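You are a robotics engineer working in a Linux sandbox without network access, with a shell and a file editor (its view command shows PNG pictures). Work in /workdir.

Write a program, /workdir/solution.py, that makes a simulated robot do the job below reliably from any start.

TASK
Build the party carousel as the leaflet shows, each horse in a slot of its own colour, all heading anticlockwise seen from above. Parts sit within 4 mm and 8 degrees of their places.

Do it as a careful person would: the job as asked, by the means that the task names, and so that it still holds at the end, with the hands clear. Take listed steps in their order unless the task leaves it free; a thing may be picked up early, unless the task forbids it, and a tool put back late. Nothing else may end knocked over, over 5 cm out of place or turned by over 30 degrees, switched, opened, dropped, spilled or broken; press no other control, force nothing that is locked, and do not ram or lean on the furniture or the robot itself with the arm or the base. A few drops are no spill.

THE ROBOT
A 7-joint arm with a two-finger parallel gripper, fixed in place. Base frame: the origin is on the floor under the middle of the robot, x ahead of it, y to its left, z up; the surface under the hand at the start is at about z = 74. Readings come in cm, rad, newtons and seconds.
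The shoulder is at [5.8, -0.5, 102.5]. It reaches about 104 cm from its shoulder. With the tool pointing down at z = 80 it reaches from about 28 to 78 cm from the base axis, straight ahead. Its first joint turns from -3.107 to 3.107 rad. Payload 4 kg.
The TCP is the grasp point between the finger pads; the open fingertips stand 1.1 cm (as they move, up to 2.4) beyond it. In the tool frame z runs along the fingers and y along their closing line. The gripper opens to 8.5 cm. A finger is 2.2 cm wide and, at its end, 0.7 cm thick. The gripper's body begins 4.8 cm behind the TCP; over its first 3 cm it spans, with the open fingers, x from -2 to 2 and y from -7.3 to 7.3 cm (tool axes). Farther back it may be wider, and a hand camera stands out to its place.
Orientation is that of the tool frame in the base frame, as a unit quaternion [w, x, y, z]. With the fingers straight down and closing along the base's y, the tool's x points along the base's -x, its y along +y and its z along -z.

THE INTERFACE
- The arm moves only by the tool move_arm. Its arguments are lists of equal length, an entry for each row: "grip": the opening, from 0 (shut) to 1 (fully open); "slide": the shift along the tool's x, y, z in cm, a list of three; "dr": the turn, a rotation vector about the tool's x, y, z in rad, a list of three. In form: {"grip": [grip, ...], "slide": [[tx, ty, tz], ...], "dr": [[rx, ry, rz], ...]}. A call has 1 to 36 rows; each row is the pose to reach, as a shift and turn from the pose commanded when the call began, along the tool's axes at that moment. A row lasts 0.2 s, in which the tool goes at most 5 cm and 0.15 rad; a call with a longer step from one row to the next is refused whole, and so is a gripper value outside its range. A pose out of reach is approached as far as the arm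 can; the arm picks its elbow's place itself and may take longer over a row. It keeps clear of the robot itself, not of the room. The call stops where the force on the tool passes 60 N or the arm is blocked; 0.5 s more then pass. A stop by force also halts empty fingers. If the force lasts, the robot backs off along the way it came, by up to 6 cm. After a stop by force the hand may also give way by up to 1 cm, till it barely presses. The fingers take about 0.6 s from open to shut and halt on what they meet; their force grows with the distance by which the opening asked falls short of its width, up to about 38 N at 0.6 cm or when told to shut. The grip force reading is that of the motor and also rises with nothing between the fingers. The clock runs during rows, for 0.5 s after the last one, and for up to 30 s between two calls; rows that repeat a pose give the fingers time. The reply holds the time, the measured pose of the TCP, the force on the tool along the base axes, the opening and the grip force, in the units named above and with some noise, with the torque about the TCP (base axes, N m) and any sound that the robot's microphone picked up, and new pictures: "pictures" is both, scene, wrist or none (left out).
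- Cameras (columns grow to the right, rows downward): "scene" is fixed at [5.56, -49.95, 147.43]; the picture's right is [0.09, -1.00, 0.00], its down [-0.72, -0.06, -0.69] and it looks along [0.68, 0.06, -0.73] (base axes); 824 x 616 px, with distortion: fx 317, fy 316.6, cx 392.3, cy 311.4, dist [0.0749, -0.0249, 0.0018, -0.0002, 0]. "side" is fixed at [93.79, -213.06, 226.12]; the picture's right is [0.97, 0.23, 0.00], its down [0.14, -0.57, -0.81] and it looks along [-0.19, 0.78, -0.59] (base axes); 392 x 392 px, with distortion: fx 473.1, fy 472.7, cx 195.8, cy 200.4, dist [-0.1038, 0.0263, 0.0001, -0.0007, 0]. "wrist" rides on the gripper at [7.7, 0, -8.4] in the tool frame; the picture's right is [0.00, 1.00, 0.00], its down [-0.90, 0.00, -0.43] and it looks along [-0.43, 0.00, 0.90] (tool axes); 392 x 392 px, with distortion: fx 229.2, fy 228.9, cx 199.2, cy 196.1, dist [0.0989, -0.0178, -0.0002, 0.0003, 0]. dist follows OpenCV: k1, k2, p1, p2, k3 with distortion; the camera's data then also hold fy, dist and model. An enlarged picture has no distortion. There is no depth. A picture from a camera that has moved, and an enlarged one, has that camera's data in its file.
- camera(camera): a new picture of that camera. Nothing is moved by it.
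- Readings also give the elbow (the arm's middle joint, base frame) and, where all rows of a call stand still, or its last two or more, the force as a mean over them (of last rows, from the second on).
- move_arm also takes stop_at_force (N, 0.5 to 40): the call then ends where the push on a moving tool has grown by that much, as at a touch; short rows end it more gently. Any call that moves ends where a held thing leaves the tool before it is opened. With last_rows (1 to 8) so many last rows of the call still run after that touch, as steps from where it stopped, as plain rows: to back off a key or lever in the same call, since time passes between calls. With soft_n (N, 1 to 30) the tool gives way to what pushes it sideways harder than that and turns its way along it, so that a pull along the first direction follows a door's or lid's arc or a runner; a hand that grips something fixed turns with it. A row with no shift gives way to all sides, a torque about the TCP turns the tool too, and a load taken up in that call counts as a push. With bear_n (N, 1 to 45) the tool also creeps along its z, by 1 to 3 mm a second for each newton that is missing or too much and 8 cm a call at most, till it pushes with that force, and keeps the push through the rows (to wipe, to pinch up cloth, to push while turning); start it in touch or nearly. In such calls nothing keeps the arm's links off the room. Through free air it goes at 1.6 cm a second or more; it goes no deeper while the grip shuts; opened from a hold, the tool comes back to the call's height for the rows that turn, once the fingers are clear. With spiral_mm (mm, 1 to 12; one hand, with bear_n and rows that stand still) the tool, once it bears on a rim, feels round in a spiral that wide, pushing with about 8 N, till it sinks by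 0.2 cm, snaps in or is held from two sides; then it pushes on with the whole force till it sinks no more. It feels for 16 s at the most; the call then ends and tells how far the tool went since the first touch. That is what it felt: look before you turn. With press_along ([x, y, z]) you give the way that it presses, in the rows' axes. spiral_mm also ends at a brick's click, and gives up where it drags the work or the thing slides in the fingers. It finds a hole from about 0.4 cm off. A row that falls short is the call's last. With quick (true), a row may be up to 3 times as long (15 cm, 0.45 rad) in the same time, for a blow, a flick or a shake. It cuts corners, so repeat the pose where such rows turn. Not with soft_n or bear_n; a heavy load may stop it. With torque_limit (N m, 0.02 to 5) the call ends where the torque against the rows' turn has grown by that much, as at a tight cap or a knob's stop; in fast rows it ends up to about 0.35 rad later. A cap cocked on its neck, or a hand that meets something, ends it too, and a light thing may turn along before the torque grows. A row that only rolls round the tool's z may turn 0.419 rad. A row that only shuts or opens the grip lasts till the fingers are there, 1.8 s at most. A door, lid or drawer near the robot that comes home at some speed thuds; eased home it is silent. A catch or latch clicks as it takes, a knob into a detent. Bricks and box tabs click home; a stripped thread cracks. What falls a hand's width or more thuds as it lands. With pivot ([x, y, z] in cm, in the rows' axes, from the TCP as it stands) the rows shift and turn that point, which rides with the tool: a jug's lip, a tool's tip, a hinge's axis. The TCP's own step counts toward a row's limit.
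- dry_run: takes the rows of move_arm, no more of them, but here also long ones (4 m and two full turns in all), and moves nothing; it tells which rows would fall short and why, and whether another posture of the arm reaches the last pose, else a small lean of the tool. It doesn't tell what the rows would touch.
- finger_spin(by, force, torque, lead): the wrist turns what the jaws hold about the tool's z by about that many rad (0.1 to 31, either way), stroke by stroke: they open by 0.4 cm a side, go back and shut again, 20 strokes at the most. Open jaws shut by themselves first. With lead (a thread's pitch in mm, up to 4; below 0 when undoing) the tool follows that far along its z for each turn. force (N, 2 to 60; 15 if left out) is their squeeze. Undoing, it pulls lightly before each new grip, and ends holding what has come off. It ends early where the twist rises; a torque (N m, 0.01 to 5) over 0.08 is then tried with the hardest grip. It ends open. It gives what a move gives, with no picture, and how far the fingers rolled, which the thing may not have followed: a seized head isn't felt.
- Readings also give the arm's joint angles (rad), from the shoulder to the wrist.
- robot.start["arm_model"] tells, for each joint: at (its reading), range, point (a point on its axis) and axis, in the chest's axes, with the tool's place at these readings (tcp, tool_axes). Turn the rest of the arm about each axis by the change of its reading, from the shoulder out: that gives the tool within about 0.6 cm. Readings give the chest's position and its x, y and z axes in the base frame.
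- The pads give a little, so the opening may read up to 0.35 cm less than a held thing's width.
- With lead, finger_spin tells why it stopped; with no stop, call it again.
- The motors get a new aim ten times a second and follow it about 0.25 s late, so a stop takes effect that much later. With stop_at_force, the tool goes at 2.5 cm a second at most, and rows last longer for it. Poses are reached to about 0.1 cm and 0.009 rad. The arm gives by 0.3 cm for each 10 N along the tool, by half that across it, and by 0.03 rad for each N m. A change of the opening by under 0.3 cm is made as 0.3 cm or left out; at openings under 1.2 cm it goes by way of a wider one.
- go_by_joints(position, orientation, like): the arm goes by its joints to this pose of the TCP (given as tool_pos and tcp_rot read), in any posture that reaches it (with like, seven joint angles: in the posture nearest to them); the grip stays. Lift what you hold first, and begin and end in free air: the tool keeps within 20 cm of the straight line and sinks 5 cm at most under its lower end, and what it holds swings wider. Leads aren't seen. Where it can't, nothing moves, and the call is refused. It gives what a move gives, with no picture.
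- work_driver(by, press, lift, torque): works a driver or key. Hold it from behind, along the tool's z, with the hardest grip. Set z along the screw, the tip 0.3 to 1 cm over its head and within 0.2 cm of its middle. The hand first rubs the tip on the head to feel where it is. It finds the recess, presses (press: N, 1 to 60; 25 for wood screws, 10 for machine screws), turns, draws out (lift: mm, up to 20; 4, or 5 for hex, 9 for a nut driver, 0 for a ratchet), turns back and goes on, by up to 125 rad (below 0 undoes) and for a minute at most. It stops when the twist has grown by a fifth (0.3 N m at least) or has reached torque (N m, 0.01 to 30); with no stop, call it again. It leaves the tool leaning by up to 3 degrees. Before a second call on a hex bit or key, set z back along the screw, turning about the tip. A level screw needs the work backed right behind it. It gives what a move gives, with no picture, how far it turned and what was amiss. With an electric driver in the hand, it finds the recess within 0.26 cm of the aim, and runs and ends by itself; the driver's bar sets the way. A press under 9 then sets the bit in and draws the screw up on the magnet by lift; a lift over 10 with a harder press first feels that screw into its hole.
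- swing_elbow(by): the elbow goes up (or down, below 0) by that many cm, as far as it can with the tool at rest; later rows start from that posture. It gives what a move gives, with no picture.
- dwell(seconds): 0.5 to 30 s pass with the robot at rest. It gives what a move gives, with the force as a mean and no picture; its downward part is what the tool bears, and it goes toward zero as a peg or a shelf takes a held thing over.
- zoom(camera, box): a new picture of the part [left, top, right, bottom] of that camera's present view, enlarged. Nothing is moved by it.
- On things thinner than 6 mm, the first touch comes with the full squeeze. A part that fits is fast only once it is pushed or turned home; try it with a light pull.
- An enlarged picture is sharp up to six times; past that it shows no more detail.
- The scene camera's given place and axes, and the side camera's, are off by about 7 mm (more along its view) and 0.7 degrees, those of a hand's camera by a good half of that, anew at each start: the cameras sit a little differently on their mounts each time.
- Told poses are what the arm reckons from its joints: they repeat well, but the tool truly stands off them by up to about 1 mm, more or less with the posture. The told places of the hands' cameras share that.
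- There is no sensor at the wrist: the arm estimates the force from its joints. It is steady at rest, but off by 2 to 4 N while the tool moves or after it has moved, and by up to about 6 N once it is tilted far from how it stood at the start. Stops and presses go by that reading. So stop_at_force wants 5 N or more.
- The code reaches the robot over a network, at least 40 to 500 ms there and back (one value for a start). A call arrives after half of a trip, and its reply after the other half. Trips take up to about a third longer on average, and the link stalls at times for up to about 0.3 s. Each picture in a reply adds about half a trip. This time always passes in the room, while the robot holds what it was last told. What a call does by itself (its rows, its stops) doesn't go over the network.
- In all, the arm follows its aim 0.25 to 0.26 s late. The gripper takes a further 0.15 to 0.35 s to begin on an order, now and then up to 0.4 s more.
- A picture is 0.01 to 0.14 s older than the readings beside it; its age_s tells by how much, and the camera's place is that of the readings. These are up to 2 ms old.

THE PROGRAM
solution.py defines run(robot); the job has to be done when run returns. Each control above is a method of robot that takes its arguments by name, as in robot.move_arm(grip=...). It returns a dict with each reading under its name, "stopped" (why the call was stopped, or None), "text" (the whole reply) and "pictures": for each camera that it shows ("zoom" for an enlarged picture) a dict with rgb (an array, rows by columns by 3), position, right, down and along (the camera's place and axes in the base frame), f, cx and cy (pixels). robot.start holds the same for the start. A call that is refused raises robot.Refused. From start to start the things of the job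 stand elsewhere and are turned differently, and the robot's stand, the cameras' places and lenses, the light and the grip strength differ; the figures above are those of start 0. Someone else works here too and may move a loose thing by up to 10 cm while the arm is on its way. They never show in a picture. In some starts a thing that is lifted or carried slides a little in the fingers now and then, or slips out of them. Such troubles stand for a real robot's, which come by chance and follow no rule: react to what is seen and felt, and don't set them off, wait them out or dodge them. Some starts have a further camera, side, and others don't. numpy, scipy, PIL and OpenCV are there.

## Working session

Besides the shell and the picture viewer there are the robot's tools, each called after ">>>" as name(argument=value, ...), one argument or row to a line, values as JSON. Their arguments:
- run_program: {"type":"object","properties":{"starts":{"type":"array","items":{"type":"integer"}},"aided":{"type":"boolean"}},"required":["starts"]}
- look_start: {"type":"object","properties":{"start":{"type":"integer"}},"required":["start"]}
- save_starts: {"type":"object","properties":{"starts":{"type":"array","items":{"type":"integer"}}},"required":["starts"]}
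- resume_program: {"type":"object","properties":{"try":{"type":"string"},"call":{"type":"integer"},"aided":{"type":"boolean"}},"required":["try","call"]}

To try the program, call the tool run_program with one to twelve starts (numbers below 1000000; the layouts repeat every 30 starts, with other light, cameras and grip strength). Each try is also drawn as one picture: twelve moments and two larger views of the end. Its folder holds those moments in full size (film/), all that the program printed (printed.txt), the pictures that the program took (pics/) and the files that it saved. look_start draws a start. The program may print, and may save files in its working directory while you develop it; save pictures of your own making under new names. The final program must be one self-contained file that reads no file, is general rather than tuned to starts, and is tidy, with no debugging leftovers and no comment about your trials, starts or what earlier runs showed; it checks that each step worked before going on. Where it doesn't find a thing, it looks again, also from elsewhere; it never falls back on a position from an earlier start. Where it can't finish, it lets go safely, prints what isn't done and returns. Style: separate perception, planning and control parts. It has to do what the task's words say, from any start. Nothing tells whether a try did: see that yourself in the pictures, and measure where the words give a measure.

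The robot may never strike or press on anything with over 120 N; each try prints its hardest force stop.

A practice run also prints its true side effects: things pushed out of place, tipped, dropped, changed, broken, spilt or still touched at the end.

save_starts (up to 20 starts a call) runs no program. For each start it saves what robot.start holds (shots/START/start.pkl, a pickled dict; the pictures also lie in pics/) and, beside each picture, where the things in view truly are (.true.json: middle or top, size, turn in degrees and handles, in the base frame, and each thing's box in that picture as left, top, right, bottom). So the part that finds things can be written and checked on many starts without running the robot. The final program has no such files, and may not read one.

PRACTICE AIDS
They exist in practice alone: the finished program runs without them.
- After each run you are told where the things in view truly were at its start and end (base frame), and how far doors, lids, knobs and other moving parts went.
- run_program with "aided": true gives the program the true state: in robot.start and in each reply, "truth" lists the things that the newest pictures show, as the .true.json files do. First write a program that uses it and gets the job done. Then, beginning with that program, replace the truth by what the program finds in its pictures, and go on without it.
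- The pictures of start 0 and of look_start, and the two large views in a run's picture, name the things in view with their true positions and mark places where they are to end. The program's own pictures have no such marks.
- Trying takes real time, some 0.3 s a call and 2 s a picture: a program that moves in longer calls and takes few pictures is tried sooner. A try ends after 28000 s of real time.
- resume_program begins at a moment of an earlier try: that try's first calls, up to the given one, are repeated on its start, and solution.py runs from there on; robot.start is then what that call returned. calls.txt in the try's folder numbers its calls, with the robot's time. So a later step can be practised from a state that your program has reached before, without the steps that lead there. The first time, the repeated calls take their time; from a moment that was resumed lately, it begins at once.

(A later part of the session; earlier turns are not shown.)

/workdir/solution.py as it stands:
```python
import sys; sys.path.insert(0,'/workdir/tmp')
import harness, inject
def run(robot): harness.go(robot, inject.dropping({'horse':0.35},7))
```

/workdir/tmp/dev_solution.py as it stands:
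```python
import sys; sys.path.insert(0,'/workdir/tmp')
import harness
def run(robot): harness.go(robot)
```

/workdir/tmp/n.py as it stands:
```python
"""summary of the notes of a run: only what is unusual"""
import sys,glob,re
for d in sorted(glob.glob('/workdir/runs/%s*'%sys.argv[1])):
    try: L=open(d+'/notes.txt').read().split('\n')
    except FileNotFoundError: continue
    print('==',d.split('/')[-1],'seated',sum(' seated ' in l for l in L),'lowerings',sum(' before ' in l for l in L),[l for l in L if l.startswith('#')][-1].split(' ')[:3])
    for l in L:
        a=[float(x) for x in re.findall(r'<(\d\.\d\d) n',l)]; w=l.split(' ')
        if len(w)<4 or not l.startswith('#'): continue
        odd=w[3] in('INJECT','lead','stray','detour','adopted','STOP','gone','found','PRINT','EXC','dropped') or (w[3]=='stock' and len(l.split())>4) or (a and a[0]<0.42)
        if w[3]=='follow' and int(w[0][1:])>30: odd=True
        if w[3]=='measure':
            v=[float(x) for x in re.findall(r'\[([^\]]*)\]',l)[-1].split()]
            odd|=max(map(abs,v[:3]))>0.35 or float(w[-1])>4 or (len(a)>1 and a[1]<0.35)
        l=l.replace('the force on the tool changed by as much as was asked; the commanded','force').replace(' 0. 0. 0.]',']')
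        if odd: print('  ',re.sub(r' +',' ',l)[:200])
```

>>> run_program(
  starts=[126,127,128,129,130,131],
  aided=true,
)

```text
start 126: the program ran to its end; ended at 497 s after 239 calls; force stops 0; side effects: none; picture: runs/025_start126/film.png
truly, at the start (base frame, cm): carousel base middle [55.0, -23.7, 75.8], turned 177.0 degrees; pink horse middle [37.3, 1.4, 79.6], turned -90.0 degrees; blue horse middle [30.8, 10.4, 79.6], turned -90.0 degrees; green horse middle [30.9, -7.6, 79.6], turned -90.0 degrees; pink horse middle [37.3, -7.6, 79.6], turned -90.0 degrees; blue horse middle [37.2, 10.4, 79.6], turned -90.0 degrees; green horse middle [30.9, 1.4, 79.6], turned -90.0 degrees; striped column middle [57.2, -60.0, 81.0], turned -155.0 degrees; carousel deck middle [40.1, -58.8, 74.9], turned 167.0 degrees; favour jar middle [46.7, 20.0, 76.1], turned 173.0 degrees; favour jar middle [33.0, 21.4, 76.1], turned -48.0 degrees; favour jar middle [45.2, 13.3, 76.1], turned 62.0 degrees; favour jar middle [58.8, 15.6, 76.1], turned -163.0 degrees; upper post middle [33.9, -41.3, 77.4], turned 176.0 degrees; striped canopy middle [54.9, -3.3, 76.2], turned -98.0 degrees; carousel flag middle [33.9, -27.7, 77.0], turned -69.0 degrees
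truly, at the end (base frame, cm): carousel base middle [55.0, -23.7, 75.8], turned 177.0 degrees; pink horse middle [62.4, -24.1, 80.4], turned 87.0 degrees; blue horse middle [59.0, -17.5, 80.4], turned 147.0 degrees; green horse middle [58.4, -30.3, 80.4], turned 27.0 degrees; pink horse middle [47.6, -23.3, 80.4], turned -93.0 degrees; blue horse middle [51.0, -29.9, 80.4], turned -33.0 degrees; green horse middle [51.7, -17.1, 80.4], turned -153.0 degrees; striped column middle [55.0, -23.7, 82.8], turned -93.0 degrees; carousel deck middle [40.1, -58.8, 74.9], turned 167.0 degrees; favour jar middle [46.7, 20.0, 76.1], turned 173.0 degrees; favour jar middle [33.0, 21.4, 76.1], turned -48.0 degrees; favour jar middle [45.2, 13.3, 76.1], turned 62.0 degrees; favour jar middle [58.8, 15.6, 76.1], turned -163.0 degrees; upper post middle [33.9, -41.3, 77.4], turned 176.0 degrees; striped canopy middle [54.9, -3.3, 76.2], turned -98.0 degrees; carousel flag middle [33.9, -27.7, 77.0], turned -69.0 degrees
Setback: the green horse slipped out of the fingers.
Setback: the green horse first had to be put where it can be taken.
The carousel is built.

start 127: the program ran to its end; ended at 818 s after 388 calls; force stops 0; side effects: none; picture: runs/025_start127/film.png
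truly, at the start (base frame, cm): carousel base middle [43.8, 10.9, 75.8], turned -89.0 degrees; pink horse middle [38.2, 36.5, 79.6], turned -89.0 degrees; blue horse middle [31.7, 45.4, 79.6], turned -89.0 degrees; green horse middle [31.9, 27.4, 79.6], turned -89.0 degrees; pink horse middle [38.3, 27.5, 79.6], turned -89.0 degrees; blue horse middle [38.1, 45.5, 79.6], turned -89.0 degrees; green horse middle [31.8, 36.4, 79.6], turned -89.0 degrees; striped column middle [35.1, -4.4, 81.0], turned -107.0 degrees; carousel deck middle [39.7, -25.7, 74.9], turned -105.0 degrees; favour jar middle [50.6, 57.2, 76.1], turned -3.0 degrees; favour jar middle [60.3, 44.4, 76.1], turned 149.0 degrees; favour jar middle [61.9, 18.7, 76.1], turned 7.0 degrees; favour jar middle [39.3, 56.4, 76.1], turned -174.0 degrees; upper post middle [61.4, -34.7, 77.4], turned 50.0 degrees; striped canopy middle [54.9, 32.1, 76.2], turned -83.0 degrees; carousel flag middle [77.8, -15.2, 77.0], turned 36.0 degrees
truly, at the end (base frame, cm): carousel base middle [43.8, 10.9, 75.8], turned -89.0 degrees; pink horse middle [43.9, 3.5, 80.4], turned 1.0 degrees; blue horse middle [37.4, 14.5, 80.4], turned -119.0 degrees; green horse middle [37.5, 7.0, 80.4], turned -59.0 degrees; pink horse middle [43.7, 18.3, 80.4], turned -179.0 degrees; blue horse middle [50.4, 7.3, 80.4], turned 61.0 degrees; green horse middle [50.2, 14.8, 80.4], turned 122.0 degrees; striped column middle [43.8, 10.9, 82.8], turned -89.0 degrees; carousel deck middle [39.7, -25.7, 74.9], turned -105.0 degrees; favour jar middle [50.6, 57.2, 76.1], turned -3.0 degrees; favour jar middle [60.3, 44.4, 76.1], turned 149.0 degrees; favour jar middle [61.9, 18.7, 76.1], turned 7.0 degrees; favour jar middle [39.3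, 56.4, 76.1], turned -174.0 degrees; upper post middle [61.4, -34.7, 77.4], turned 50.0 degrees; striped canopy middle [54.9, 32.1, 76.2], turned -83.0 degrees; carousel flag middle [77.8, -15.2, 77.0], turned 36.0 degrees
Setback: the pink horse slipped out of the fingers.
Setback: the blue horse slipped out of the fingers.
Setback: the blue horse was not where it had been.
Setback: the blue horse first had to be put where it can be taken.
Setback: the green horse slipped out of the fingers.
Setback: the green horse slipped out of the fingers.
Setback: the green horse first had to be put where it can be taken.
The carousel is built.

start 128: the program ran to its end; ended at 511 s after 235 calls; force stops 0; side effects: none; picture: runs/025_start128/film.png
truly, at the start (base frame, cm): carousel base middle [51.7, -3.9, 75.8], turned -177.0 degrees; pink horse middle [48.5, 23.8, 79.6], turned -90.0 degrees; blue horse middle [42.1, 32.8, 79.6], turned -90.0 degrees; green horse middle [42.1, 14.8, 79.6], turned -90.0 degrees; pink horse middle [48.5, 14.8, 79.6], turned -90.0 degrees; blue horse middle [48.5, 32.8, 79.6], turned -90.0 degrees; green horse middle [42.1, 23.8, 79.6], turned -90.0 degrees; striped column middle [71.1, -1.4, 81.0], turned 112.0 degrees; carousel deck middle [50.1, -33.3, 74.9], turned -166.0 degrees; favour jar middle [67.2, 38.0, 76.1], turned 89.0 degrees; favour jar middle [61.4, 31.1, 76.1], turned -130.0 degrees; favour jar middle [74.6, 36.6, 76.1], turned -106.0 degrees; favour jar middle [63.7, 43.7, 76.1], turned 109.0 degrees; upper post middle [76.1, -22.2, 77.4], turned -159.0 degrees; striped canopy middle [66.8, 16.3, 76.2], turned -86.0 degrees; carousel flag middle [82.7, -10.2, 77.0], turned -6.0 degrees
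truly, at the end (base frame, cm): carousel base middle [51.7, -3.9, 75.8], turned -177.0 degrees; pink horse middle [44.3, -4.2, 80.4], turned -87.0 degrees; blue horse middle [55.1, 2.7, 80.4], turned 153.0 degrees; green horse middle [47.7, 2.3, 80.4], turned -147.0 degrees; pink horse middle [59.1, -3.6, 80.4], turned 93.0 degrees; blue horse middle [48.3, -10.5, 80.4], turned -27.0 degrees; green horse middle [55.7, -10.2, 80.4], turned 32.0 degrees; striped column middle [51.7, -3.9, 82.8], turned 92.0 degrees; carousel deck middle [50.1, -33.3, 74.9], turned -166.0 degrees; favour jar middle [67.2, 38.0, 76.1], turned 89.0 degrees; favour jar middle [61.4, 31.1, 76.1], turned -130.0 degrees; favour jar middle [74.6, 36.6, 76.1], turned -106.0 degrees; favour jar middle [63.7, 43.7, 76.1], turned 109.0 degrees; upper post middle [76.1, -22.2, 77.4], turned -159.0 degrees; striped canopy middle [66.8, 16.3, 76.2], turned -86.0 degrees; carousel flag middle [82.7, -10.2, 77.0], turned -6.0 degrees
Setback: the pink horse slipped out of the fingers.
Setback: the green horse slipped out of the fingers.
The carousel is built.

start 129: the program ran to its end; ended at 1086 s after 476 calls; force stops 0; side effects: none; picture: runs/025_start129/film.png
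truly, at the start (base frame, cm): carousel base middle [39.5, -10.9, 75.8], turned 85.0 degrees; pink horse middle [39.0, 18.7, 79.6], turned -93.0 degrees; blue horse middle [33.0, 28.0, 79.6], turned -93.0 degrees; green horse middle [32.1, 10.0, 79.6], turned -93.0 degrees; pink horse middle [38.5, 9.7, 79.6], turned -93.0 degrees; blue horse middle [39.4, 27.7, 79.6], turned -93.0 degrees; green horse middle [32.6, 19.0, 79.6], turned -93.0 degrees; striped column middle [62.7, -17.5, 81.0], turned 57.0 degrees; carousel deck middle [39.9, -35.4, 74.9], turned -83.0 degrees; favour jar middle [55.4, -18.1, 76.1], turned 151.0 degrees; favour jar middle [49.1, 38.0, 76.1], turned 11.0 degrees; favour jar middle [59.8, -7.4, 76.1], turned 54.0 degrees; favour jar middle [52.9, 26.4, 76.1], turned 180.0 degrees; upper post middle [60.3, -39.1, 77.4], turned -166.0 degrees; striped canopy middle [55.7, 13.3, 76.2], turned -107.0 degrees; carousel flag middle [69.1, -26.6, 77.0], turned -110.0 degrees
truly, at the end (base frame, cm): carousel base middle [39.5, -10.9, 75.8], turned 85.0 degrees; pink horse middle [38.8, -18.3, 80.4], turned -6.0 degrees; blue horse middle [33.5, -6.6, 80.4], turned -126.0 degrees; green horse middle [32.7, -14.0, 80.4], turned -66.0 degrees; pink horse middle [40.2, -3.8, 80.4], turned 175.0 degrees; blue horse middle [45.5, -15.2, 80.4], turned 54.0 degrees; green horse middle [46.2, -7.8, 80.4], turned 114.0 degrees; striped column middle [39.5, -11.0, 82.8], turned -95.0 degrees; carousel deck middle [39.9, -35.4, 74.9], turned -83.0 degrees; favour jar middle [55.1, -18.3, 76.1], turned 151.0 degrees; favour jar middle [49.1, 38.0, 76.1], turned 11.0 degrees; favour jar middle [60.4, -3.7, 76.1], turned 35.0 degrees; favour jar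 middle [52.9, 26.4, 76.1], turned 180.0 degrees; upper post middle [60.3, -39.1, 77.4], turned -166.0 degrees; striped canopy middle [55.7, 13.3, 76.2], turned -107.0 degrees; carousel flag middle [69.1, -26.6, 77.0], turned -110.0 degrees
Setback: the column slipped out of the fingers.
Setback: the pink horse slipped out of the fingers.
Setback: the blue horse slipped out of the fingers.
Setback: the pink horse slipped out of the fingers.
Setback: the pink horse first had to be put where it can be taken.
Setback: the blue horse slipped out of the fingers.
Setback: the blue horse first had to be put where it can be taken.
Setback: the green horse slipped out of the fingers.
Setback: the green horse first had to be put where it can be taken.
Setback: the green horse first had to be put where it can be taken.
The carousel is built.

start 130: the program ran to its end; ended at 763 s after 321 calls; force stops 0; side effects: none; picture: runs/025_start130/film.png
truly, at the start (base frame, cm): carousel base middle [48.6, 22.5, 75.8], turned -56.0 degrees; pink horse middle [26.7, 43.0, 79.6], turned -44.0 degrees; blue horse middle [15.8, 44.7, 79.6], turned -44.0 degrees; green horse middle [28.7, 32.1, 79.6], turned -44.0 degrees; pink horse middle [33.2, 36.7, 79.6], turned -44.0 degrees; blue horse middle [20.3, 49.3, 79.6], turned -44.0 degrees; green horse middle [22.3, 38.4, 79.6], turned -44.0 degrees; striped column middle [59.7, 38.0, 81.0], turned 35.0 degrees; carousel deck middle [66.4, 2.1, 74.9], turned 64.0 degrees; favour jar middle [6.1, 54.9, 76.1], turned -54.0 degrees; favour jar middle [26.9, 55.8, 76.1], turned -119.0 degrees; favour jar middle [38.5, 63.9, 76.1], turned -82.0 degrees; favour jar middle [30.7, 71.9, 76.1], turned -28.0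 degrees; upper post middle [88.4, 23.4, 77.4], turned -49.0 degrees; striped canopy middle [46.5, 53.7, 76.2], turned -63.0 degrees; carousel flag middle [61.5, 47.1, 77.0], turned -43.0 degrees
truly, at the end (base frame, cm): carousel base middle [48.6, 22.5, 75.8], turned -56.0 degrees; pink horse middle [52.8, 16.3, 80.4], turned 35.0 degrees; blue horse middle [41.3, 21.9, 80.4], turned -85.0 degrees; green horse middle [45.4, 15.8, 80.4], turned -26.0 degrees; pink horse middle [44.3, 28.8, 80.4], turned -146.0 degrees; blue horse middle [56.0, 23.0, 80.4], turned 94.0 degrees; green horse middle [51.8, 29.1, 80.4], turned 155.0 degrees; striped column middle [48.6, 22.4, 82.8], turned 34.0 degrees; carousel deck middle [66.4, 2.1, 74.9], turned 64.0 degrees; favour jar middle [6.1, 54.9, 76.1], turned -54.0 degrees; favour jar middle [26.9, 55.8, 76.1], turned -119.0 degrees; favour jar middle [38.5, 63.9, 76.1], turned -82.0 degrees; favour jar middle [30.7, 71.9, 76.1], turned -28.0 degrees; upper post middle [88.4, 23.4, 77.4], turned -49.0 degrees; striped canopy middle [46.5, 53.7, 76.2], turned -63.0 degrees; carousel flag middle [61.5, 47.1, 77.0], turned -43.0 degrees
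Setback: the blue horse slipped out of the fingers.
Setback: the blue horse first had to be put where it can be taken.
Setback: the blue horse first had to be put where it can be taken.
Setback: the pink horse slipped out of the fingers.
Setback: the pink horse first had to be put where it can be taken.
The carousel is built.

start 131: the program ran to its end; ended at 349 s after 180 calls; force stops 0; side effects: none; picture: runs/025_start131/film.png
truly, at the start (base frame, cm): carousel base middle [50.6, 15.9, 75.8], turned -46.0 degrees; pink horse middle [31.5, 34.5, 79.6], turned -44.0 degrees; blue horse middle [20.6, 36.1, 79.6], turned -44.0 degrees; green horse middle [33.5, 23.6, 79.6], turned -44.0 degrees; pink horse middle [38.0, 28.2, 79.6], turned -44.0 degrees; blue horse middle [25.0, 40.7, 79.6], turned -44.0 degrees; green horse middle [27.1, 29.9, 79.6], turned -44.0 degrees; striped column middle [90.4, -2.2, 81.0], turned 115.0 degrees; carousel deck middle [65.8, -2.6, 74.9], turned -48.0 degrees; favour jar middle [34.3, 47.1, 76.1], turned -21.0 degrees; favour jar middle [27.8, 50.8, 76.1], turned 64.0 degrees; favour jar middle [15.6, 44.0, 76.1], turned 68.0 degrees; favour jar middle [37.3, 59.6, 76.1], turned -26.0 degrees; upper post middle [89.8, 8.2, 77.4], turned 16.0 degrees; striped canopy middle [45.7, 39.7, 76.2], turned -49.0 degrees; carousel flag middle [86.2, 25.4, 77.0], turned 171.0 degrees
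truly, at the end (base frame, cm): carousel base middle [50.6, 15.9, 75.8], turned -46.0 degrees; pink horse middle [55.7, 10.6, 80.4], turned 44.0 degrees; blue horse middle [43.4, 14.1, 80.4], turned -76.0 degrees; green horse middle [48.6, 8.8, 80.4], turned -16.0 degrees; pink horse middle [45.4, 21.2, 80.4], turned -136.0 degrees; blue horse middle [57.8, 17.7, 80.4], turned 104.0 degrees; green horse middle [52.6, 23.0, 80.4], turned 164.0 degrees; striped column middle [50.6, 15.9, 82.8], turned -136.0 degrees; carousel deck middle [65.8, -2.6, 74.9], turned -48.0 degrees; favour jar middle [34.3, 47.1, 76.1], turned -21.0 degrees; favour jar middle [27.8, 50.8, 76.1], turned 64.0 degrees; favour jar middle [15.6, 44.0, 76.1], turned 68.0 degrees; favour jar middle [37.3, 59.6, 76.1], turned -26.0 degrees; upper post middle [89.8, 8.2, 77.4], turned 16.0 degrees; striped canopy middle [45.7, 39.7, 76.2], turned -49.0 degrees; carousel flag middle [86.2, 25.4, 77.0], turned 171.0 degrees
The carousel is built.
```

```bash
cd /workdir; python3 tmp/n.py 025 | grep -v "INJECT\|dropped\| lead \| found \|PRINT" | cut -c1-170 | head -70; cp tmp/dev_solution.py solution.py
```

```text
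== 025_start126 seated 7 lowerings 7 ['#239', 't496', 'c101']
   #114 t219 c46 stray green horse 0.65 [ 46.83 -10.7 74.19][ -40.1 75.5 -120.7]
   #122 t264 c72 detour green horse True None 1.40 0.00
   #146 t324 c95 stray green horse 0.72 [50.36 23.1 74.23][-68.3 70.6 -71.2]
   #160 t369 c96 measure green horse <0.62 n486 [ 0.1 -0.19 -0.12 -2.92 -1. 0.03]> <0.77 n329 [-0.01 0.04 0.01 0. 0. 0.04]> [ 0.24 -0.63 -0.04] 3.09
== 025_start127 seated 7 lowerings 8 ['#388', 't818', 'c204']
   #71 t156 c44 stray pink horse 0.59 [39.46 25.89 74.89][ -0. 0.2 -109.5]
   #125 t265 c71 stray blue horse 0.55 [35.99 37.36 74.87][-11.1 12.6 -96.4]
   #127 t284 c75 inspect blue horse <0.28 n141 [ 0.13 -0. 0. 0. 0. -0.51]>
   #148 t329 c98 stray blue horse 0.56 [35.96 37.39 74.89][-11.3 12.8 -96.3]
   #150 t347 c102 inspect blue horse <0.36 n140 [ 0.14 -0.01 0. 0. 0. -0.66]>
   #156 t355 c106 inspect blue horse <0.37 n150 [ 0.05 -0.02 0. 0. 0. -0.32]>
   #165 t369 c109 detour blue horse True None 5.85 0.01
   #189 t427 c134 stray blue horse 0.45 [61.68 5.07 74. ][ -0.4 0.1 -134.5]
   #240 t535 c164 stray green horse 0.70 [31.95 27.62 74.9 ][ -0.1 -0.1 -89.5]
   #281 t611 c167 STOP stopped in row 12: force po [0.5 0.7 0.9]
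   #342 t727 c197 stray green horse 0.69 [37.11 33.66 76.12][-63.9 101. -89.1]
   #350 t758 c201 detour green horse False None 0.74 0.13
== 025_start128 seated 7 lowerings 7 ['#235', 't511', 'c82']
   #68 t166 c43 stray pink horse 0.71 [52.14 10.72 74. ][ -0.4 0.3 -43.8]
   #152 t324 c48 STOP stopped in row 11: force po [-1.3 0. 4. ]
   #209 t441 c80 stray green horse 0.65 [52.53 9.08 74.54][-12.5 -46.8 -29.5]
== 025_start129 seated 8 lowerings 9 ['#476', 't1086', 'c292']
   #26 t74 c15 STOP stopped in row 7: the held thing left the tool; the commanded pose is now the measured one [ 1.4 0.2 -0.3]
   #36 t90 c15 gone jar <0.00 n46 [-0.01 0.01 -0. 0. 0. 0. ]> 0.87
   #46 t122 c48 stray column 0.59 [ 59.47 -18.33 75.68][-89.4 66.1 105.6]
   #99 t243 c79 stray pink horse 0.45 [40.02 4.29 74. ][ 0.4 0.4 -132.1]
   #153 t352 c104 stray blue horse 0.43 [33.13 28.04 74.75][ -4.1 4.1 -93.1]
   #228 t496 c139 stray pink horse 0.61 [43.47 0.18 74.19][ 20.8 -24.6 11.9]
   #236 t536 c149 detour pink horse True None 0.60 0.39
   #238 t546 c149 STOP stopped in row 11: force po [2.1 0.6 2.4]
   #260 t595 c177 stray pink horse 0.55 [ 43.86 -52.95 74. ][-0.3 -0.2 44.3]
   #316 t722 c206 stray blue horse 0.55 [47.37 12.15 74.27][ -5.6 125.1 -124.2]
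   #324 t752 c208 detour blue horse False rack 0.74 0.52
   #396 t878 c237 stray green horse 0.47 [47.85 0.29 74.51][ 32.6 -104. 133.3]
   #404 t925 c261 detour green horse True None 2.92 0.00
   #428 t984 c285 stray green horse 0.62 [ 65.22 -10.68 74.29][ -10.3 122.8 -122. ]
   #436 t1013 c289 detour green horse False None 0.74 0.00
== 025_start130 seated 7 lowerings 10 ['#321', 't763', 'c156']
   #92 t212 c42 stray blue horse 0.64 [41.84 20.67 77.39][-81. 39.9 -1. ]
   #100 t263 c75 detour blue horse True None 1.40 0.66
   #124 t330 c100 stray blue horse 0.78 [37.17 45.84 74.31][-84.8 -34.8 34.7]
   #132 t362 c105 detour blue horse False None 0.74 0.00
   #163 t421 c108 STOP stopped in row 6: force pos [-0.6 -0.5 2. ]
   #224 t552 c142 stray pink horse 0.67 [53.99 16.97 77.42][89.7 66.2 30.8]
   #233 t593 c150 detour pink horse False None 0.74 0.22
== 025_start131 seated 7 lowerings 7 ['#180', 't349', 'c33']
```

>>> run_program(
  starts=[132,133,135,136,137,138,141,143,145,147,149,139],
  aided=true,
)

```text
start 132: the program ran to its end; ended at 619 s after 386 calls; force stops 0; side effects: none; picture: runs/026_start132/film.png
truly, at the start (base frame, cm): carousel base middle [54.7, 12.5, 75.8], turned -43.0 degrees; pink horse middle [33.9, 29.0, 79.6], turned -47.0 degrees; blue horse middle [23.1, 31.2, 79.6], turned -47.0 degrees; green horse middle [35.3, 18.0, 79.6], turned -47.0 degrees; pink horse middle [40.0, 22.4, 79.6], turned -47.0 degrees; blue horse middle [27.8, 35.6, 79.6], turned -47.0 degrees; green horse middle [29.2, 24.6, 79.6], turned -47.0 degrees; striped column middle [70.7, 22.7, 81.0], turned 104.0 degrees; carousel deck middle [70.9, -5.3, 74.9], turned 46.0 degrees; favour jar middle [39.4, 51.4, 76.1], turned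 -174.0 degrees; favour jar middle [32.0, 47.3, 76.1], turned -56.0 degrees; favour jar middle [66.2, 33.8, 76.1], turned -59.0 degrees; favour jar middle [14.7, 38.4, 76.1], turned -22.0 degrees; upper post middle [82.9, 18.8, 77.4], turned -143.0 degrees; striped canopy middle [47.6, 33.3, 76.2], turned -46.0 degrees; carousel flag middle [91.3, -4.4, 77.0], turned -100.0 degrees
truly, at the end (base frame, cm): carousel base middle [54.7, 12.5, 75.8], turned -43.0 degrees; pink horse middle [49.3, 17.5, 80.4], turned -133.0 degrees; green horse middle [56.3, 19.7, 80.4], turned 167.0 degrees; carousel deck middle [54.7, 12.5, 86.8], turned 47.0 degrees; favour jar middle [48.3, 12.3, 88.4], turned 126.0 degrees; favour jar middle [61.1, 12.7, 88.4], turned -67.0 degrees; favour jar middle [54.5, 18.9, 88.4], turned -79.0 degrees; striped canopy middle [54.6, 12.5, 94.2], turned -88.0 degrees; carousel flag middle [55.3, 11.9, 98.2], turned -42.0 degrees; horse holder middle [31.6, 26.8, 75.2], turned -47.0 degrees
Setback: the jar slipped out of the fingers.
The carousel is built.

start 133: the program ran to its end; ended at 811 s after 397 calls; force stops 0; side effects: none; picture: runs/026_start133/film.png
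truly, at the start (base frame, cm): carousel base middle [48.8, 27.6, 75.8], turned -45.0 degrees; pink horse middle [28.2, 42.6, 79.6], turned -47.0 degrees; blue horse middle [17.4, 44.9, 79.6], turned -47.0 degrees; green horse middle [29.6, 31.7, 79.6], turned -47.0 degrees; pink horse middle [34.3, 36.0, 79.6], turned -47.0 degrees; blue horse middle [22.1, 49.2, 79.6], turned -47.0 degrees; green horse middle [23.5, 38.3, 79.6], turned -47.0 degrees; striped column middle [66.3, 37.2, 81.0], turned -144.0 degrees; carousel deck middle [64.5, 3.8, 74.9], turned -70.0 degrees; favour jar middle [25.7, 60.8, 76.1], turned 33.0 degrees; favour jar middle [24.1, 67.5, 76.1], turned 71.0 degrees; favour jar middle [36.6, 60.0, 76.1], turned 119.0 degrees; favour jar middle [54.9, 45.8, 76.1], turned -22.0 degrees; upper post middle [90.8, 19.6, 77.4], turned -53.0 degrees; striped canopy middle [42.2, 50.7, 76.2], turned -44.0 degrees; carousel flag middle [62.1, 34.1, 77.0], turned -18.0 degrees
truly, at the end (base frame, cm): carousel base middle [48.8, 27.6, 75.8], turned -45.0 degrees; pink horse middle [54.0, 22.3, 80.4], turned 45.0 degrees; blue horse middle [41.6, 25.7, 80.4], turned -75.0 degrees; green horse middle [46.9, 20.4, 80.4], turned -15.0 degrees; pink horse middle [43.5, 32.8, 80.4], turned -135.0 degrees; blue horse middle [55.9, 29.5, 80.4], turned 105.0 degrees; green horse middle [50.7, 34.7, 80.4], turned 165.0 degrees; striped column middle [48.8, 27.6, 82.8], turned -136.0 degrees; carousel deck middle [48.8, 27.6, 86.8], turned -46.0 degrees; favour jar middle [48.8, 34.0, 88.4], turned 8.0 degrees; favour jar middle [55.2, 27.5, 88.4], turned 27.0 degrees; favour jar middle [42.5, 27.5, 88.4], turned 106.0 degrees; favour jar middle [48.7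, 21.1, 88.4], turned -39.0 degrees; upper post middle [48.8, 27.6, 91.2], turned 45.0 degrees; striped canopy middle [48.8, 27.7, 94.2], turned -45.0 degrees; carousel flag middle [48.5, 26.8, 98.2], turned -106.0 degrees
Setback: the flag slipped out of the fingers.
The carousel is built.

start 135: the program ran to its end; ended at 647 s after 375 calls; force stops 0; side effects: none; picture: runs/026_start135/film.png
truly, at the start (base frame, cm): carousel base middle [51.2, 20.3, 75.8], turned 134.0 degrees; pink horse middle [29.1, 38.7, 79.6], turned -47.0 degrees; blue horse middle [18.3, 40.9, 79.6], turned -47.0 degrees; green horse middle [30.5, 27.7, 79.6], turned -47.0 degrees; pink horse middle [35.2, 32.0, 79.6], turned -47.0 degrees; blue horse middle [23.0, 45.3, 79.6], turned -47.0 degrees; green horse middle [24.4, 34.3, 79.6], turned -47.0 degrees; striped column middle [79.4, 41.4, 81.0], turned 118.0 degrees; carousel deck middle [70.2, -0.7, 74.9], turned -43.0 degrees; favour jar middle [37.3, 68.7, 76.1], turned 173.0 degrees; favour jar middle [12.6, 53.2, 76.1], turned 98.0 degrees; favour jar middle [28.3, 51.9, 76.1], turned -159.0 degrees; favour jar middle [35.7, 56.3, 76.1], turned 179.0 degrees; upper post middle [89.6, 15.8, 77.4], turned 83.0 degrees; striped canopy middle [41.4, 44.0, 76.2], turned -128.0 degrees; carousel flag middle [56.2, 41.3, 77.0], turned 3.0 degrees
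truly, at the end (base frame, cm): carousel base middle [51.2, 20.3, 75.8], turned 134.0 degrees; pink horse middle [56.4, 14.9, 80.4], turned 43.0 degrees; blue horse middle [44.1, 18.5, 80.4], turned -77.0 degrees; green horse middle [49.2, 13.1, 80.4], turned -17.0 degrees; pink horse middle [46.2, 25.6, 80.4], turned -137.0 degrees; green horse middle [53.4, 27.3, 80.4], turned 163.0 degrees; striped column middle [51.2, 20.2, 82.8], turned 43.0 degrees; carousel deck middle [51.2, 20.3, 86.8], turned 43.0 degrees; favour jar middle [51.4, 26.5, 88.4], turned 142.0 degrees; favour jar middle [44.9, 20.5, 88.4], turned 54.0 degrees; favour jar middle [57.7, 20.0, 88.4], turned 155.0 degrees; favour jar middle [51.1, 14.0, 88.4], turned 128.0 degrees; upper post middle [51.3, 20.2, 91.2], turned 43.0 degrees; striped canopy middle [51.3, 20.2, 94.2], turned -137.0 degrees; carousel flag middle [51.9, 19.6, 98.2], turned -47.0 degrees; column holder middle [75.3, 20.2, 75.1], turned -45.0 degrees
Setback: the deck has moved.
Setback: the deck was not where it had been.
The carousel is built.

start 136: the program ran to its end; ended at 625 s after 396 calls; force stops 0; side effects: none; picture: runs/026_start136/film.png
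truly, at the start (base frame, cm): carousel base middle [52.3, 17.0, 75.8], turned -45.0 degrees; pink horse middle [30.5, 34.0, 79.6], turned -45.0 degrees; blue horse middle [19.6, 35.8, 79.6], turned -45.0 degrees; green horse middle [32.4, 23.1, 79.6], turned -45.0 degrees; pink horse middle [36.9, 27.7, 79.6], turned -45.0 degrees; blue horse middle [24.1, 40.3, 79.6], turned -45.0 degrees; green horse middle [26.0, 29.5, 79.6], turned -45.0 degrees; striped column middle [83.4, 17.3, 81.0], turned 53.0 degrees; carousel deck middle [66.9, -6.3, 74.9], turned -155.0 degrees; favour jar middle [66.6, 30.9, 76.1], turned 7.0 degrees; favour jar middle [35.2, 44.9, 76.1], turned -53.0 degrees; favour jar middle [30.7, 49.3, 76.1], turned 67.0 degrees; favour jar middle [15.7, 51.4, 76.1], turned 4.0 degrees; upper post middle [84.7, 26.2, 77.4], turned 29.0 degrees; striped canopy middle [44.2, 37.8, 76.2], turned -45.0 degrees; carousel flag middle [67.1, 18.5, 74.7], turned -169.0 degrees
truly, at the end (base frame, cm): carousel base middle [52.3, 17.0, 75.8], turned -45.0 degrees; pink horse middle [57.5, 11.8, 80.4], turned 45.0 degrees; green horse middle [50.5, 9.8, 80.4], turned -15.0 degrees; pink horse middle [47.1, 22.2, 80.4], turned -135.0 degrees; blue horse middle [59.5, 18.8, 80.4], turned 105.0 degrees; green horse middle [54.3, 24.1, 80.4], turned 165.0 degrees; striped column middle [52.4, 17.0, 82.8], turned 45.0 degrees; carousel deck middle [52.4, 17.0, 86.8], turned -135.0 degrees; favour jar middle [58.8, 17.0, 88.4], turned 9.0 degrees; favour jar middle [52.6, 10.5, 88.4], turned -94.0 degrees; favour jar middle [46.0, 16.9, 88.4], turned 84.0 degrees; favour jar middle [52.3, 23.2, 88.4], turned -52.0 degrees; upper post middle [52.4, 17.0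, 91.2], turned -43.0 degrees; striped canopy middle [52.4, 17.0, 94.2], turned -44.0 degrees; carousel flag middle [51.8, 17.7, 98.2], turned 136.0 degrees; column holder middle [74.8, 9.9, 75.1], turned -45.0 degrees
Setback: the flag first had to be put where it can be taken.
The carousel is built.

start 137: the program ran to its end; ended at 792 s after 385 calls; force stops 0; side effects: none; picture: runs/026_start137/film.png
truly, at the start (base frame, cm): carousel base middle [43.1, -14.6, 75.8], turned -89.0 degrees; pink horse middle [40.6, 12.1, 79.6], turned -85.0 degrees; blue horse middle [33.4, 20.4, 79.6], turned -85.0 degrees; green horse middle [35.1, 2.5, 79.6], turned -85.0 degrees; pink horse middle [41.5, 3.1, 79.6], turned -85.0 degrees; blue horse middle [39.8, 21.0, 79.6], turned -85.0 degrees; green horse middle [34.3, 11.5, 79.6], turned -85.0 degrees; striped column middle [55.4, -17.0, 75.8], turned -5.0 degrees; carousel deck middle [39.0, -45.1, 74.9], turned -38.0 degrees; favour jar middle [51.4, 25.8, 76.1], turned -41.0 degrees; favour jar middle [66.5, 22.9, 76.1], turned 123.0 degrees; favour jar middle [58.1, 20.9, 76.1], turned 108.0 degrees; favour jar middle [59.1, 31.6, 76.1], turned -106.0 degrees; upper post middle [69.6, -24.5, 77.4], turned 98.0 degrees; striped canopy middle [53.0, 5.5, 76.2], turned -90.0 degrees; carousel flag middle [47.7, -0.6, 74.6], turned 23.0 degrees
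truly, at the end (base frame, cm): carousel base middle [43.1, -14.6, 75.8], turned -89.0 degrees; pink horse middle [43.3, -22.0, 80.4], turned 2.0 degrees; blue horse middle [36.6, -11.0, 80.4], turned -119.0 degrees; green horse middle [36.7, -18.4, 80.4], turned -59.0 degrees; blue horse middle [49.6, -18.1, 80.4], turned 62.0 degrees; carousel deck middle [43.1, -14.5, 86.8], turned 1.0 degrees; favour jar middle [38.5, -10.1, 88.4], turned -84.0 degrees; favour jar middle [47.8, -19.0, 88.4], turned 63.0 degrees; favour jar middle [38.7, -19.1, 88.4], turned -161.0 degrees; upper post middle [43.1, -14.5, 91.2], turned 91.0 degrees; striped canopy middle [43.1, -14.4, 94.2], turned -134.0 degrees; carousel flag middle [44.0, -14.4, 98.2], turned 2.0 degrees; horse holder middle [37.4, 11.8, 75.2], turned -84.0 degrees
The carousel is built.

start 138: the program ran to its end; ended at 781 s after 439 calls; force stops 0; side effects: none; picture: runs/026_start138/film.png
truly, at the start (base frame, cm): carousel base middle [45.1, 19.5, 75.8], turned -130.0 degrees; pink horse middle [21.9, 40.5, 79.6], turned -44.0 degrees; blue horse middle [11.0, 42.2, 79.6], turned -44.0 degrees; green horse middle [23.8, 29.6, 79.6], turned -44.0 degrees; pink horse middle [28.3, 34.2, 79.6], turned -44.0 degrees; blue horse middle [15.4, 46.8, 79.6], turned -44.0 degrees; green horse middle [17.4, 35.9, 79.6], turned -44.0 degrees; striped column middle [56.9, 31.1, 81.0], turned 103.0 degrees; carousel deck middle [62.7, -2.9, 74.9], turned -84.0 degrees; favour jar middle [2.6, 49.5, 76.1], turned 51.0 degrees; favour jar middle [18.4, 67.5, 76.1], turned -15.0 degrees; favour jar middle [18.4, 55.4, 76.1], turned 97.0 degrees; favour jar middle [26.4, 62.5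, 76.1], turned 134.0 degrees; upper post middle [73.6, 19.5, 77.4], turned -39.0 degrees; striped canopy middle [34.0, 47.5, 76.2], turned 163.0 degrees; carousel flag middle [68.9, 23.2, 74.7], turned -36.0 degrees
truly, at the end (base frame, cm): carousel base middle [45.1, 19.5, 75.8], turned -130.0 degrees; pink horse middle [40.3, 13.9, 80.4], turned -40.0 degrees; blue horse middle [42.6, 26.5, 80.4], turned -160.0 degrees; green horse middle [37.8, 20.8, 80.4], turned -100.0 degrees; pink horse middle [49.9, 25.2, 80.4], turned 140.0 degrees; blue horse middle [47.7, 12.6, 80.4], turned 20.0 degrees; green horse middle [52.4, 18.2, 80.4], turned 80.0 degrees; striped column middle [45.2, 19.5, 82.8], turned 140.0 degrees; carousel deck middle [45.2, 19.5, 86.8], turned -40.0 degrees; favour jar middle [44.6, 26.0, 88.4], turned -6.0 degrees; favour jar middle [51.7, 20.2, 88.4], turned -70.0 degrees; favour jar middle [45.7, 13.2, 88.4], turned 41.0 degrees; favour jar middle [38.9, 19.1, 88.4], turned 91.0 degrees; upper post middle [45.2, 19.5, 91.2], turned -130.0 degrees; striped canopy middle [45.2, 19.5, 94.2], turned 140.0 degrees; carousel flag middle [45.7, 20.3, 98.2], turned 51.0 degrees
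Setback: the pink horse slipped out of the fingers.
Setback: the fingers did not close properly on the pink horse.
Setback: the pink horse first had to be put where it can be taken.
The carousel is built.

start 141: the program ran to its end; ended at 692 s after 359 calls; force stops 0; side effects: none; picture: runs/026_start141/film.png
truly, at the start (base frame, cm): carousel base middle [45.3, 24.0, 75.8], turned -45.0 degrees; pink horse middle [22.7, 41.4, 79.6], turned -44.0 degrees; blue horse middle [11.7, 43.1, 79.6], turned -44.0 degrees; green horse middle [24.6, 30.5, 79.6], turned -44.0 degrees; pink horse middle [29.1, 35.0, 79.6], turned -44.0 degrees; blue horse middle [16.2, 47.7, 79.6], turned -44.0 degrees; green horse middle [18.2, 36.8, 79.6], turned -44.0 degrees; striped column middle [69.2, 31.2, 81.0], turned 89.0 degrees; carousel deck middle [62.3, 1.1, 74.9], turned -115.0 degrees; favour jar middle [18.5, 64.2, 76.1], turned -156.0 degrees; favour jar middle [32.0, 55.3, 76.1], turned 47.0 degrees; favour jar middle [23.4, 53.6, 76.1], turned -120.0 degrees; favour jar middle [6.0, 51.8, 76.1], turned 86.0 degrees; upper post middle [78.9, 27.1, 77.4], turned -126.0 degrees; striped canopy middle [37.1, 44.9, 76.2], turned -45.0 degrees; carousel flag middle [84.5, 14.8, 77.0], turned 16.0 degrees
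truly, at the end (base frame, cm): carousel base middle [45.3, 24.0, 75.8], turned -45.0 degrees; pink horse middle [40.0, 29.3, 80.4], turned -135.0 degrees; blue horse middle [52.4, 26.0, 80.4], turned 104.0 degrees; green horse middle [47.1, 31.2, 80.4], turned 165.0 degrees; striped column middle [45.2, 24.0, 82.8], turned 135.0 degrees; carousel deck middle [45.2, 24.1, 86.8], turned -45.0 degrees; favour jar middle [45.2, 30.5, 88.4], turned 158.0 degrees; favour jar middle [45.3, 17.7, 88.4], turned 3.0 degrees; favour jar middle [51.7, 24.0, 88.4], turned -165.0 degrees; favour jar middle [38.8, 24.1, 88.4], turned 27.0 degrees; upper post middle [45.2, 24.1, 91.2], turned 134.0 degrees; striped canopy middle [45.2, 24.1, 94.2], turned -45.0 degrees; carousel flag middle [45.8, 23.5, 98.2], turned -46.0 degrees; leaflet middle [53.6, 56.8, 87.3], turned -39.0 degrees; column holder middle [68.2, 20.2, 75.1], turned -45.0 degrees; horse holder middle [20.4, 39.0, 75.2], turned -45.0 degrees
The carousel is built.

start 143: the program ran to its end; ended at 706 s after 392 calls; force stops 0; side effects: none; picture: runs/026_start143/film.png
truly, at the start (base frame, cm): carousel base middle [46.6, 18.8, 75.8], turned 49.0 degrees; pink horse middle [24.8, 38.1, 79.6], turned -41.0 degrees; blue horse middle [13.8, 39.2, 79.6], turned -41.0 degrees; green horse middle [27.4, 27.4, 79.6], turned -41.0 degrees; pink horse middle [31.6, 32.2, 79.6], turned -41.0 degrees; blue horse middle [18.0, 44.0, 79.6], turned -41.0 degrees; green horse middle [20.6, 33.3, 79.6], turned -41.0 degrees; striped column middle [63.3, 39.3, 81.0], turned 155.0 degrees; carousel deck middle [63.5, 0.6, 74.9], turned -44.0 degrees; favour jar middle [15.8, 60.1, 76.1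], turned 172.0 degrees; favour jar middle [36.0, 63.2, 76.1], turned -93.0 degrees; favour jar middle [33.1, 55.8, 76.1], turned -88.0 degrees; favour jar middle [27.3, 50.4, 76.1], turned 151.0 degrees; upper post middle [84.3, 16.8, 77.4], turned 108.0 degrees; striped canopy middle [39.6, 45.2, 76.2], turned -42.0 degrees; carousel flag middle [62.6, 29.1, 77.0], turned 57.0 degrees
truly, at the end (base frame, cm): carousel base middle [46.6, 18.8, 75.8], turned 49.0 degrees; blue horse middle [44.1, 26.0, 80.4], turned -161.0 degrees; carousel deck middle [46.6, 18.8, 86.8], turned -41.0 degrees; favour jar middle [53.1, 19.3, 88.4], turned -135.0 degrees; favour jar middle [40.3, 18.5, 88.4], turned -133.0 degrees; favour jar middle [46.2, 25.2, 88.4], turned 115.0 degrees; striped canopy middle [46.6, 18.7, 94.2], turned -86.0 degrees; carousel flag middle [47.0, 19.6, 98.2], turned 70.0 degrees; column holder middle [71.8, 16.6, 75.1], turned -45.0 degrees
Setback: the canopy slipped out of the fingers.
The carousel is built.

start 145: the program ran to its end; ended at 749 s after 369 calls; force stops 0; side effects: none; picture: runs/026_start145/film.png
truly, at the start (base frame, cm): carousel base middle [52.4, 19.0, 75.8], turned -136.0 degrees; pink horse middle [33.3, 38.2, 79.6], turned -41.0 degrees; blue horse middle [22.3, 39.2, 79.6], turned -41.0 degrees; green horse middle [36.0, 27.5, 79.6], turned -41.0 degrees; pink horse middle [40.2, 32.4, 79.6], turned -41.0 degrees; blue horse middle [26.5, 44.1, 79.6], turned -41.0 degrees; green horse middle [29.2, 33.3, 79.6], turned -41.0 degrees; striped column middle [67.3, 34.0, 81.0], turned 102.0 degrees; carousel deck middle [70.2, 2.8, 74.9], turned -129.0 degrees; favour jar middle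 [36.9, 46.0, 76.1], turned -5.0 degrees; favour jar middle [39.5, 55.4, 76.1], turned -148.0 degrees; favour jar middle [14.0, 51.1, 76.1], turned -138.0 degrees; favour jar middle [50.6, 54.5, 76.1], turned 33.0 degrees; upper post middle [80.8, 29.0, 77.4], turned -28.0 degrees; striped canopy middle [47.7, 41.4, 76.2], turned -45.0 degrees; carousel flag middle [86.9, 23.2, 77.0], turned -29.0 degrees
truly, at the end (base frame, cm): carousel base middle [52.4, 19.0, 75.8], turned -136.0 degrees; pink horse middle [57.7, 24.2, 80.4], turned 134.0 degrees; blue horse middle [50.5, 26.5, 80.4], turned -166.0 degrees; green horse middle [59.5, 17.0, 80.4], turned 74.0 degrees; pink horse middle [47.1, 13.8, 80.4], turned -46.0 degrees; blue horse middle [54.2, 11.9, 80.4], turned 14.0 degrees; green horse middle [45.3, 21.0, 80.4], turned -107.0 degrees; striped column middle [52.4, 19.0, 82.8], turned 134.0 degrees; carousel deck middle [52.4, 19.0, 86.8], turned -136.0 degrees; favour jar middle [52.4, 12.6, 88.4], turned -50.0 degrees; favour jar middle [46.1, 19.2, 88.4], turned 164.0 degrees; favour jar middle [52.5, 25.5, 88.4], turned 176.0 degrees; favour jar middle [58.9, 18.9, 88.4], turned 3.0 degrees; upper post middle [52.4, 18.9, 91.2], turned -136.0 degrees; striped canopy middle [52.5, 18.9, 94.2], turned -46.0 degrees; carousel flag middle [53.0, 19.7, 98.2], turned 60.0 degrees
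The carousel is built.

start 147: the program ran to its end; ended at 864 s after 502 calls; force stops 0; side effects: none; picture: runs/026_start147/film.png
truly, at the start (base frame, cm): carousel base middle [55.1, 20.0, 75.8], turned -43.0 degrees; pink horse middle [33.8, 36.9, 79.6], turned -48.0 degrees; blue horse middle [23.0, 39.3, 79.6], turned -48.0 degrees; green horse middle [35.2, 26.0, 79.6], turned -48.0 degrees; pink horse middle [39.9, 30.3, 79.6], turned -48.0 degrees; blue horse middle [27.8, 43.6, 79.6], turned -48.0 degrees; green horse middle [29.1, 32.6, 79.6], turned -48.0 degrees; striped column middle [70.9, 32.3, 81.0], turned 63.0 degrees; carousel deck middle [71.6, 1.8, 74.9], turned -47.0 degrees; favour jar middle [24.8, 59.2, 76.1], turned 25.0 degrees; favour jar middle [16.8, 54.2, 76.1], turned 16.0 degrees; favour jar middle [60.5, 46.7, 76.1], turned -113.0 degrees; favour jar middle [36.8, 56.9, 76.1], turned 24.0 degrees; upper post middle [87.3, 21.4, 77.4], turned -110.0 degrees; striped canopy middle [47.8, 41.4, 76.2], turned -45.0 degrees; carousel flag middle [89.7, -7.5, 77.0], turned 163.0 degrees
truly, at the end (base frame, cm): carousel base middle [55.1, 20.0, 75.8], turned -43.0 degrees; pink horse middle [49.7, 25.1, 80.4], turned -134.0 degrees; green horse middle [56.9, 27.2, 80.4], turned 166.0 degrees; carousel deck middle [55.1, 20.1, 86.8], turned -44.0 degrees; favour jar middle [55.4, 13.7, 88.4], turned -40.0 degrees; favour jar middle [55.0, 26.4, 88.4], turned -26.0 degrees; favour jar middle [61.6, 20.3, 88.4], turned -127.0 degrees; favour jar middle [48.8, 19.9, 88.4], turned -31.0 degrees; striped canopy middle [55.1, 20.0, 94.2], turned -89.0 degrees; carousel flag middle [54.5, 20.6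, 98.2], turned 136.0 degrees; horse holder middle [31.4, 34.7, 75.2], turned -48.0 degrees; column holder middle [78.8, 16.6, 75.1], turned -45.0 degrees
Setback: the jar slipped out of the fingers.
Setback: the fingers did not close properly on the jar.
Setback: the post slipped out of the fingers.
Setback: the post first had to be put where it can be taken.
Setback: the post slipped out of the fingers.
The carousel is built.

start 149: the program ran to its end; ended at 575 s after 354 calls; force stops 0; side effects: none; picture: runs/026_start149/film.png
truly, at the start (base frame, cm): carousel base middle [39.8, -19.5, 75.8], turned 87.0 degrees; pink horse middle [39.5, 7.1, 79.6], turned -87.0 degrees; blue horse middle [32.7, 15.8, 79.6], turned -87.0 degrees; green horse middle [33.5, -2.2, 79.6], turned -87.0 degrees; pink horse middle [39.9, -1.9, 79.6], turned -87.0 degrees; blue horse middle [39.0, 16.1, 79.6], turned -87.0 degrees; green horse middle [33.1, 6.8, 79.6], turned -87.0 degrees; striped column middle [59.2, -28.3, 81.0], turned 146.0 degrees; carousel deck middle [41.8, -46.0, 74.9], turned -93.0 degrees; favour jar middle [41.2, 28.4, 76.1], turned 99.0 degrees; favour jar middle [47.6, 24.3, 76.1], turned -143.0 degrees; favour jar middle [55.8, 17.5, 76.1], turned -69.0 degrees; favour jar middle [64.3, 18.9, 76.1], turned 39.0 degrees; upper post middle [63.6, -57.1, 77.4], turned 166.0 degrees; striped canopy middle [54.2, 5.2, 76.2], turned -94.0 degrees; carousel flag middle [65.9, -48.2, 77.0], turned 141.0 degrees
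truly, at the end (base frame, cm): carousel base middle [39.8, -19.5, 75.8], turned 87.0 degrees; pink horse middle [39.3, -26.8, 80.4], turned -3.0 degrees; blue horse middle [33.6, -15.5, 80.4], turned -123.0 degrees; green horse middle [33.2, -22.8, 80.4], turned -63.0 degrees; pink horse middle [40.2, -12.1, 80.4], turned 177.0 degrees; blue horse middle [46.0, -23.5, 80.4], turned 57.0 degrees; green horse middle [46.4, -16.2, 80.4], turned 117.0 degrees; striped column middle [39.8, -19.4, 82.8], turned 177.0 degrees; carousel deck middle [39.8, -19.4, 86.8], turned -93.0 degrees; favour jar middle [35.5, -14.7, 88.4], turned 52.0 degrees; favour jar middle [44.1, -24.3, 88.4], turned 154.0 degrees; favour jar middle [35.0, -23.8, 88.4], turned -133.0 degrees; favour jar middle [44.6, -15.2, 88.4], turned 5.0 degrees; upper post middle [39.9, -19.4, 91.2], turned -93.0 degrees; striped canopy middle [39.8, -19.3, 94.2], turned -138.0 degrees; carousel flag middle [39.9, -18.4, 98.2], turned 87.0 degrees
The carousel is built.

start 139: the program ran to its end; ended at 597 s after 371 calls; force stops 0; side effects: none; picture: runs/026_start139/film.png
truly, at the start (base frame, cm): carousel base middle [41.5, -16.0, 75.8], turned -91.0 degrees; pink horse middle [40.7, 15.4, 79.6], turned -90.0 degrees; blue horse middle [34.4, 24.5, 79.6], turned -90.0 degrees; green horse middle [34.2, 6.5, 79.6], turned -90.0 degrees; pink horse middle [40.6, 6.4, 79.6], turned -90.0 degrees; blue horse middle [40.8, 24.4, 79.6], turned -90.0 degrees; green horse middle [34.3, 15.5, 79.6], turned -90.0 degrees; striped column middle [75.3, -30.7, 81.0], turned -105.0 degrees; carousel deck middle [42.5, -40.0, 74.9], turned 88.0 degrees; favour jar middle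 [63.7, 28.9, 76.1], turned 165.0 degrees; favour jar middle [47.3, 34.5, 76.1], turned 124.0 degrees; favour jar middle [51.3, 24.8, 76.1], turned -151.0 degrees; favour jar middle [59.3, 23.5, 76.1], turned 174.0 degrees; upper post middle [59.7, -20.1, 77.4], turned 136.0 degrees; striped canopy middle [53.9, 7.4, 76.2], turned 21.0 degrees; carousel flag middle [49.8, -56.2, 77.0], turned -48.0 degrees
truly, at the end (base frame, cm): carousel base middle [41.5, -16.0, 75.8], turned -91.0 degrees; pink horse middle [41.4, -23.4, 80.4], turned 0.0 degrees; blue horse middle [35.1, -12.3, 80.4], turned -120.0 degrees; green horse middle [35.1, -19.7, 80.4], turned -61.0 degrees; pink horse middle [41.5, -8.3, 80.4], turned 179.0 degrees; blue horse middle [47.8, -19.8, 80.4], turned 60.0 degrees; striped column middle [41.5, -16.0, 82.8], turned -90.0 degrees; carousel deck middle [41.5, -16.0, 86.8], turned 179.0 degrees; favour jar middle [36.9, -11.4, 88.4], turned 120.0 degrees; favour jar middle [46.1, -11.6, 88.4], turned 49.0 degrees; favour jar middle [36.8, -20.5, 88.4], turned 135.0 degrees; favour jar middle [45.9, -20.5, 88.4], turned 127.0 degrees; upper post middle [41.5, -16.0, 91.2], turned -180.0 degrees; striped canopy middle [41.5, -15.9, 94.2], turned 0.0 degrees; carousel flag middle [41.5, -16.8, 98.2], turned -90.0 degrees; column holder middle [57.5, -34.0, 75.1], turned -90.0 degrees
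Setback: the jar has moved.
Setback: the jar was not where it had been.
The carousel is built.
```

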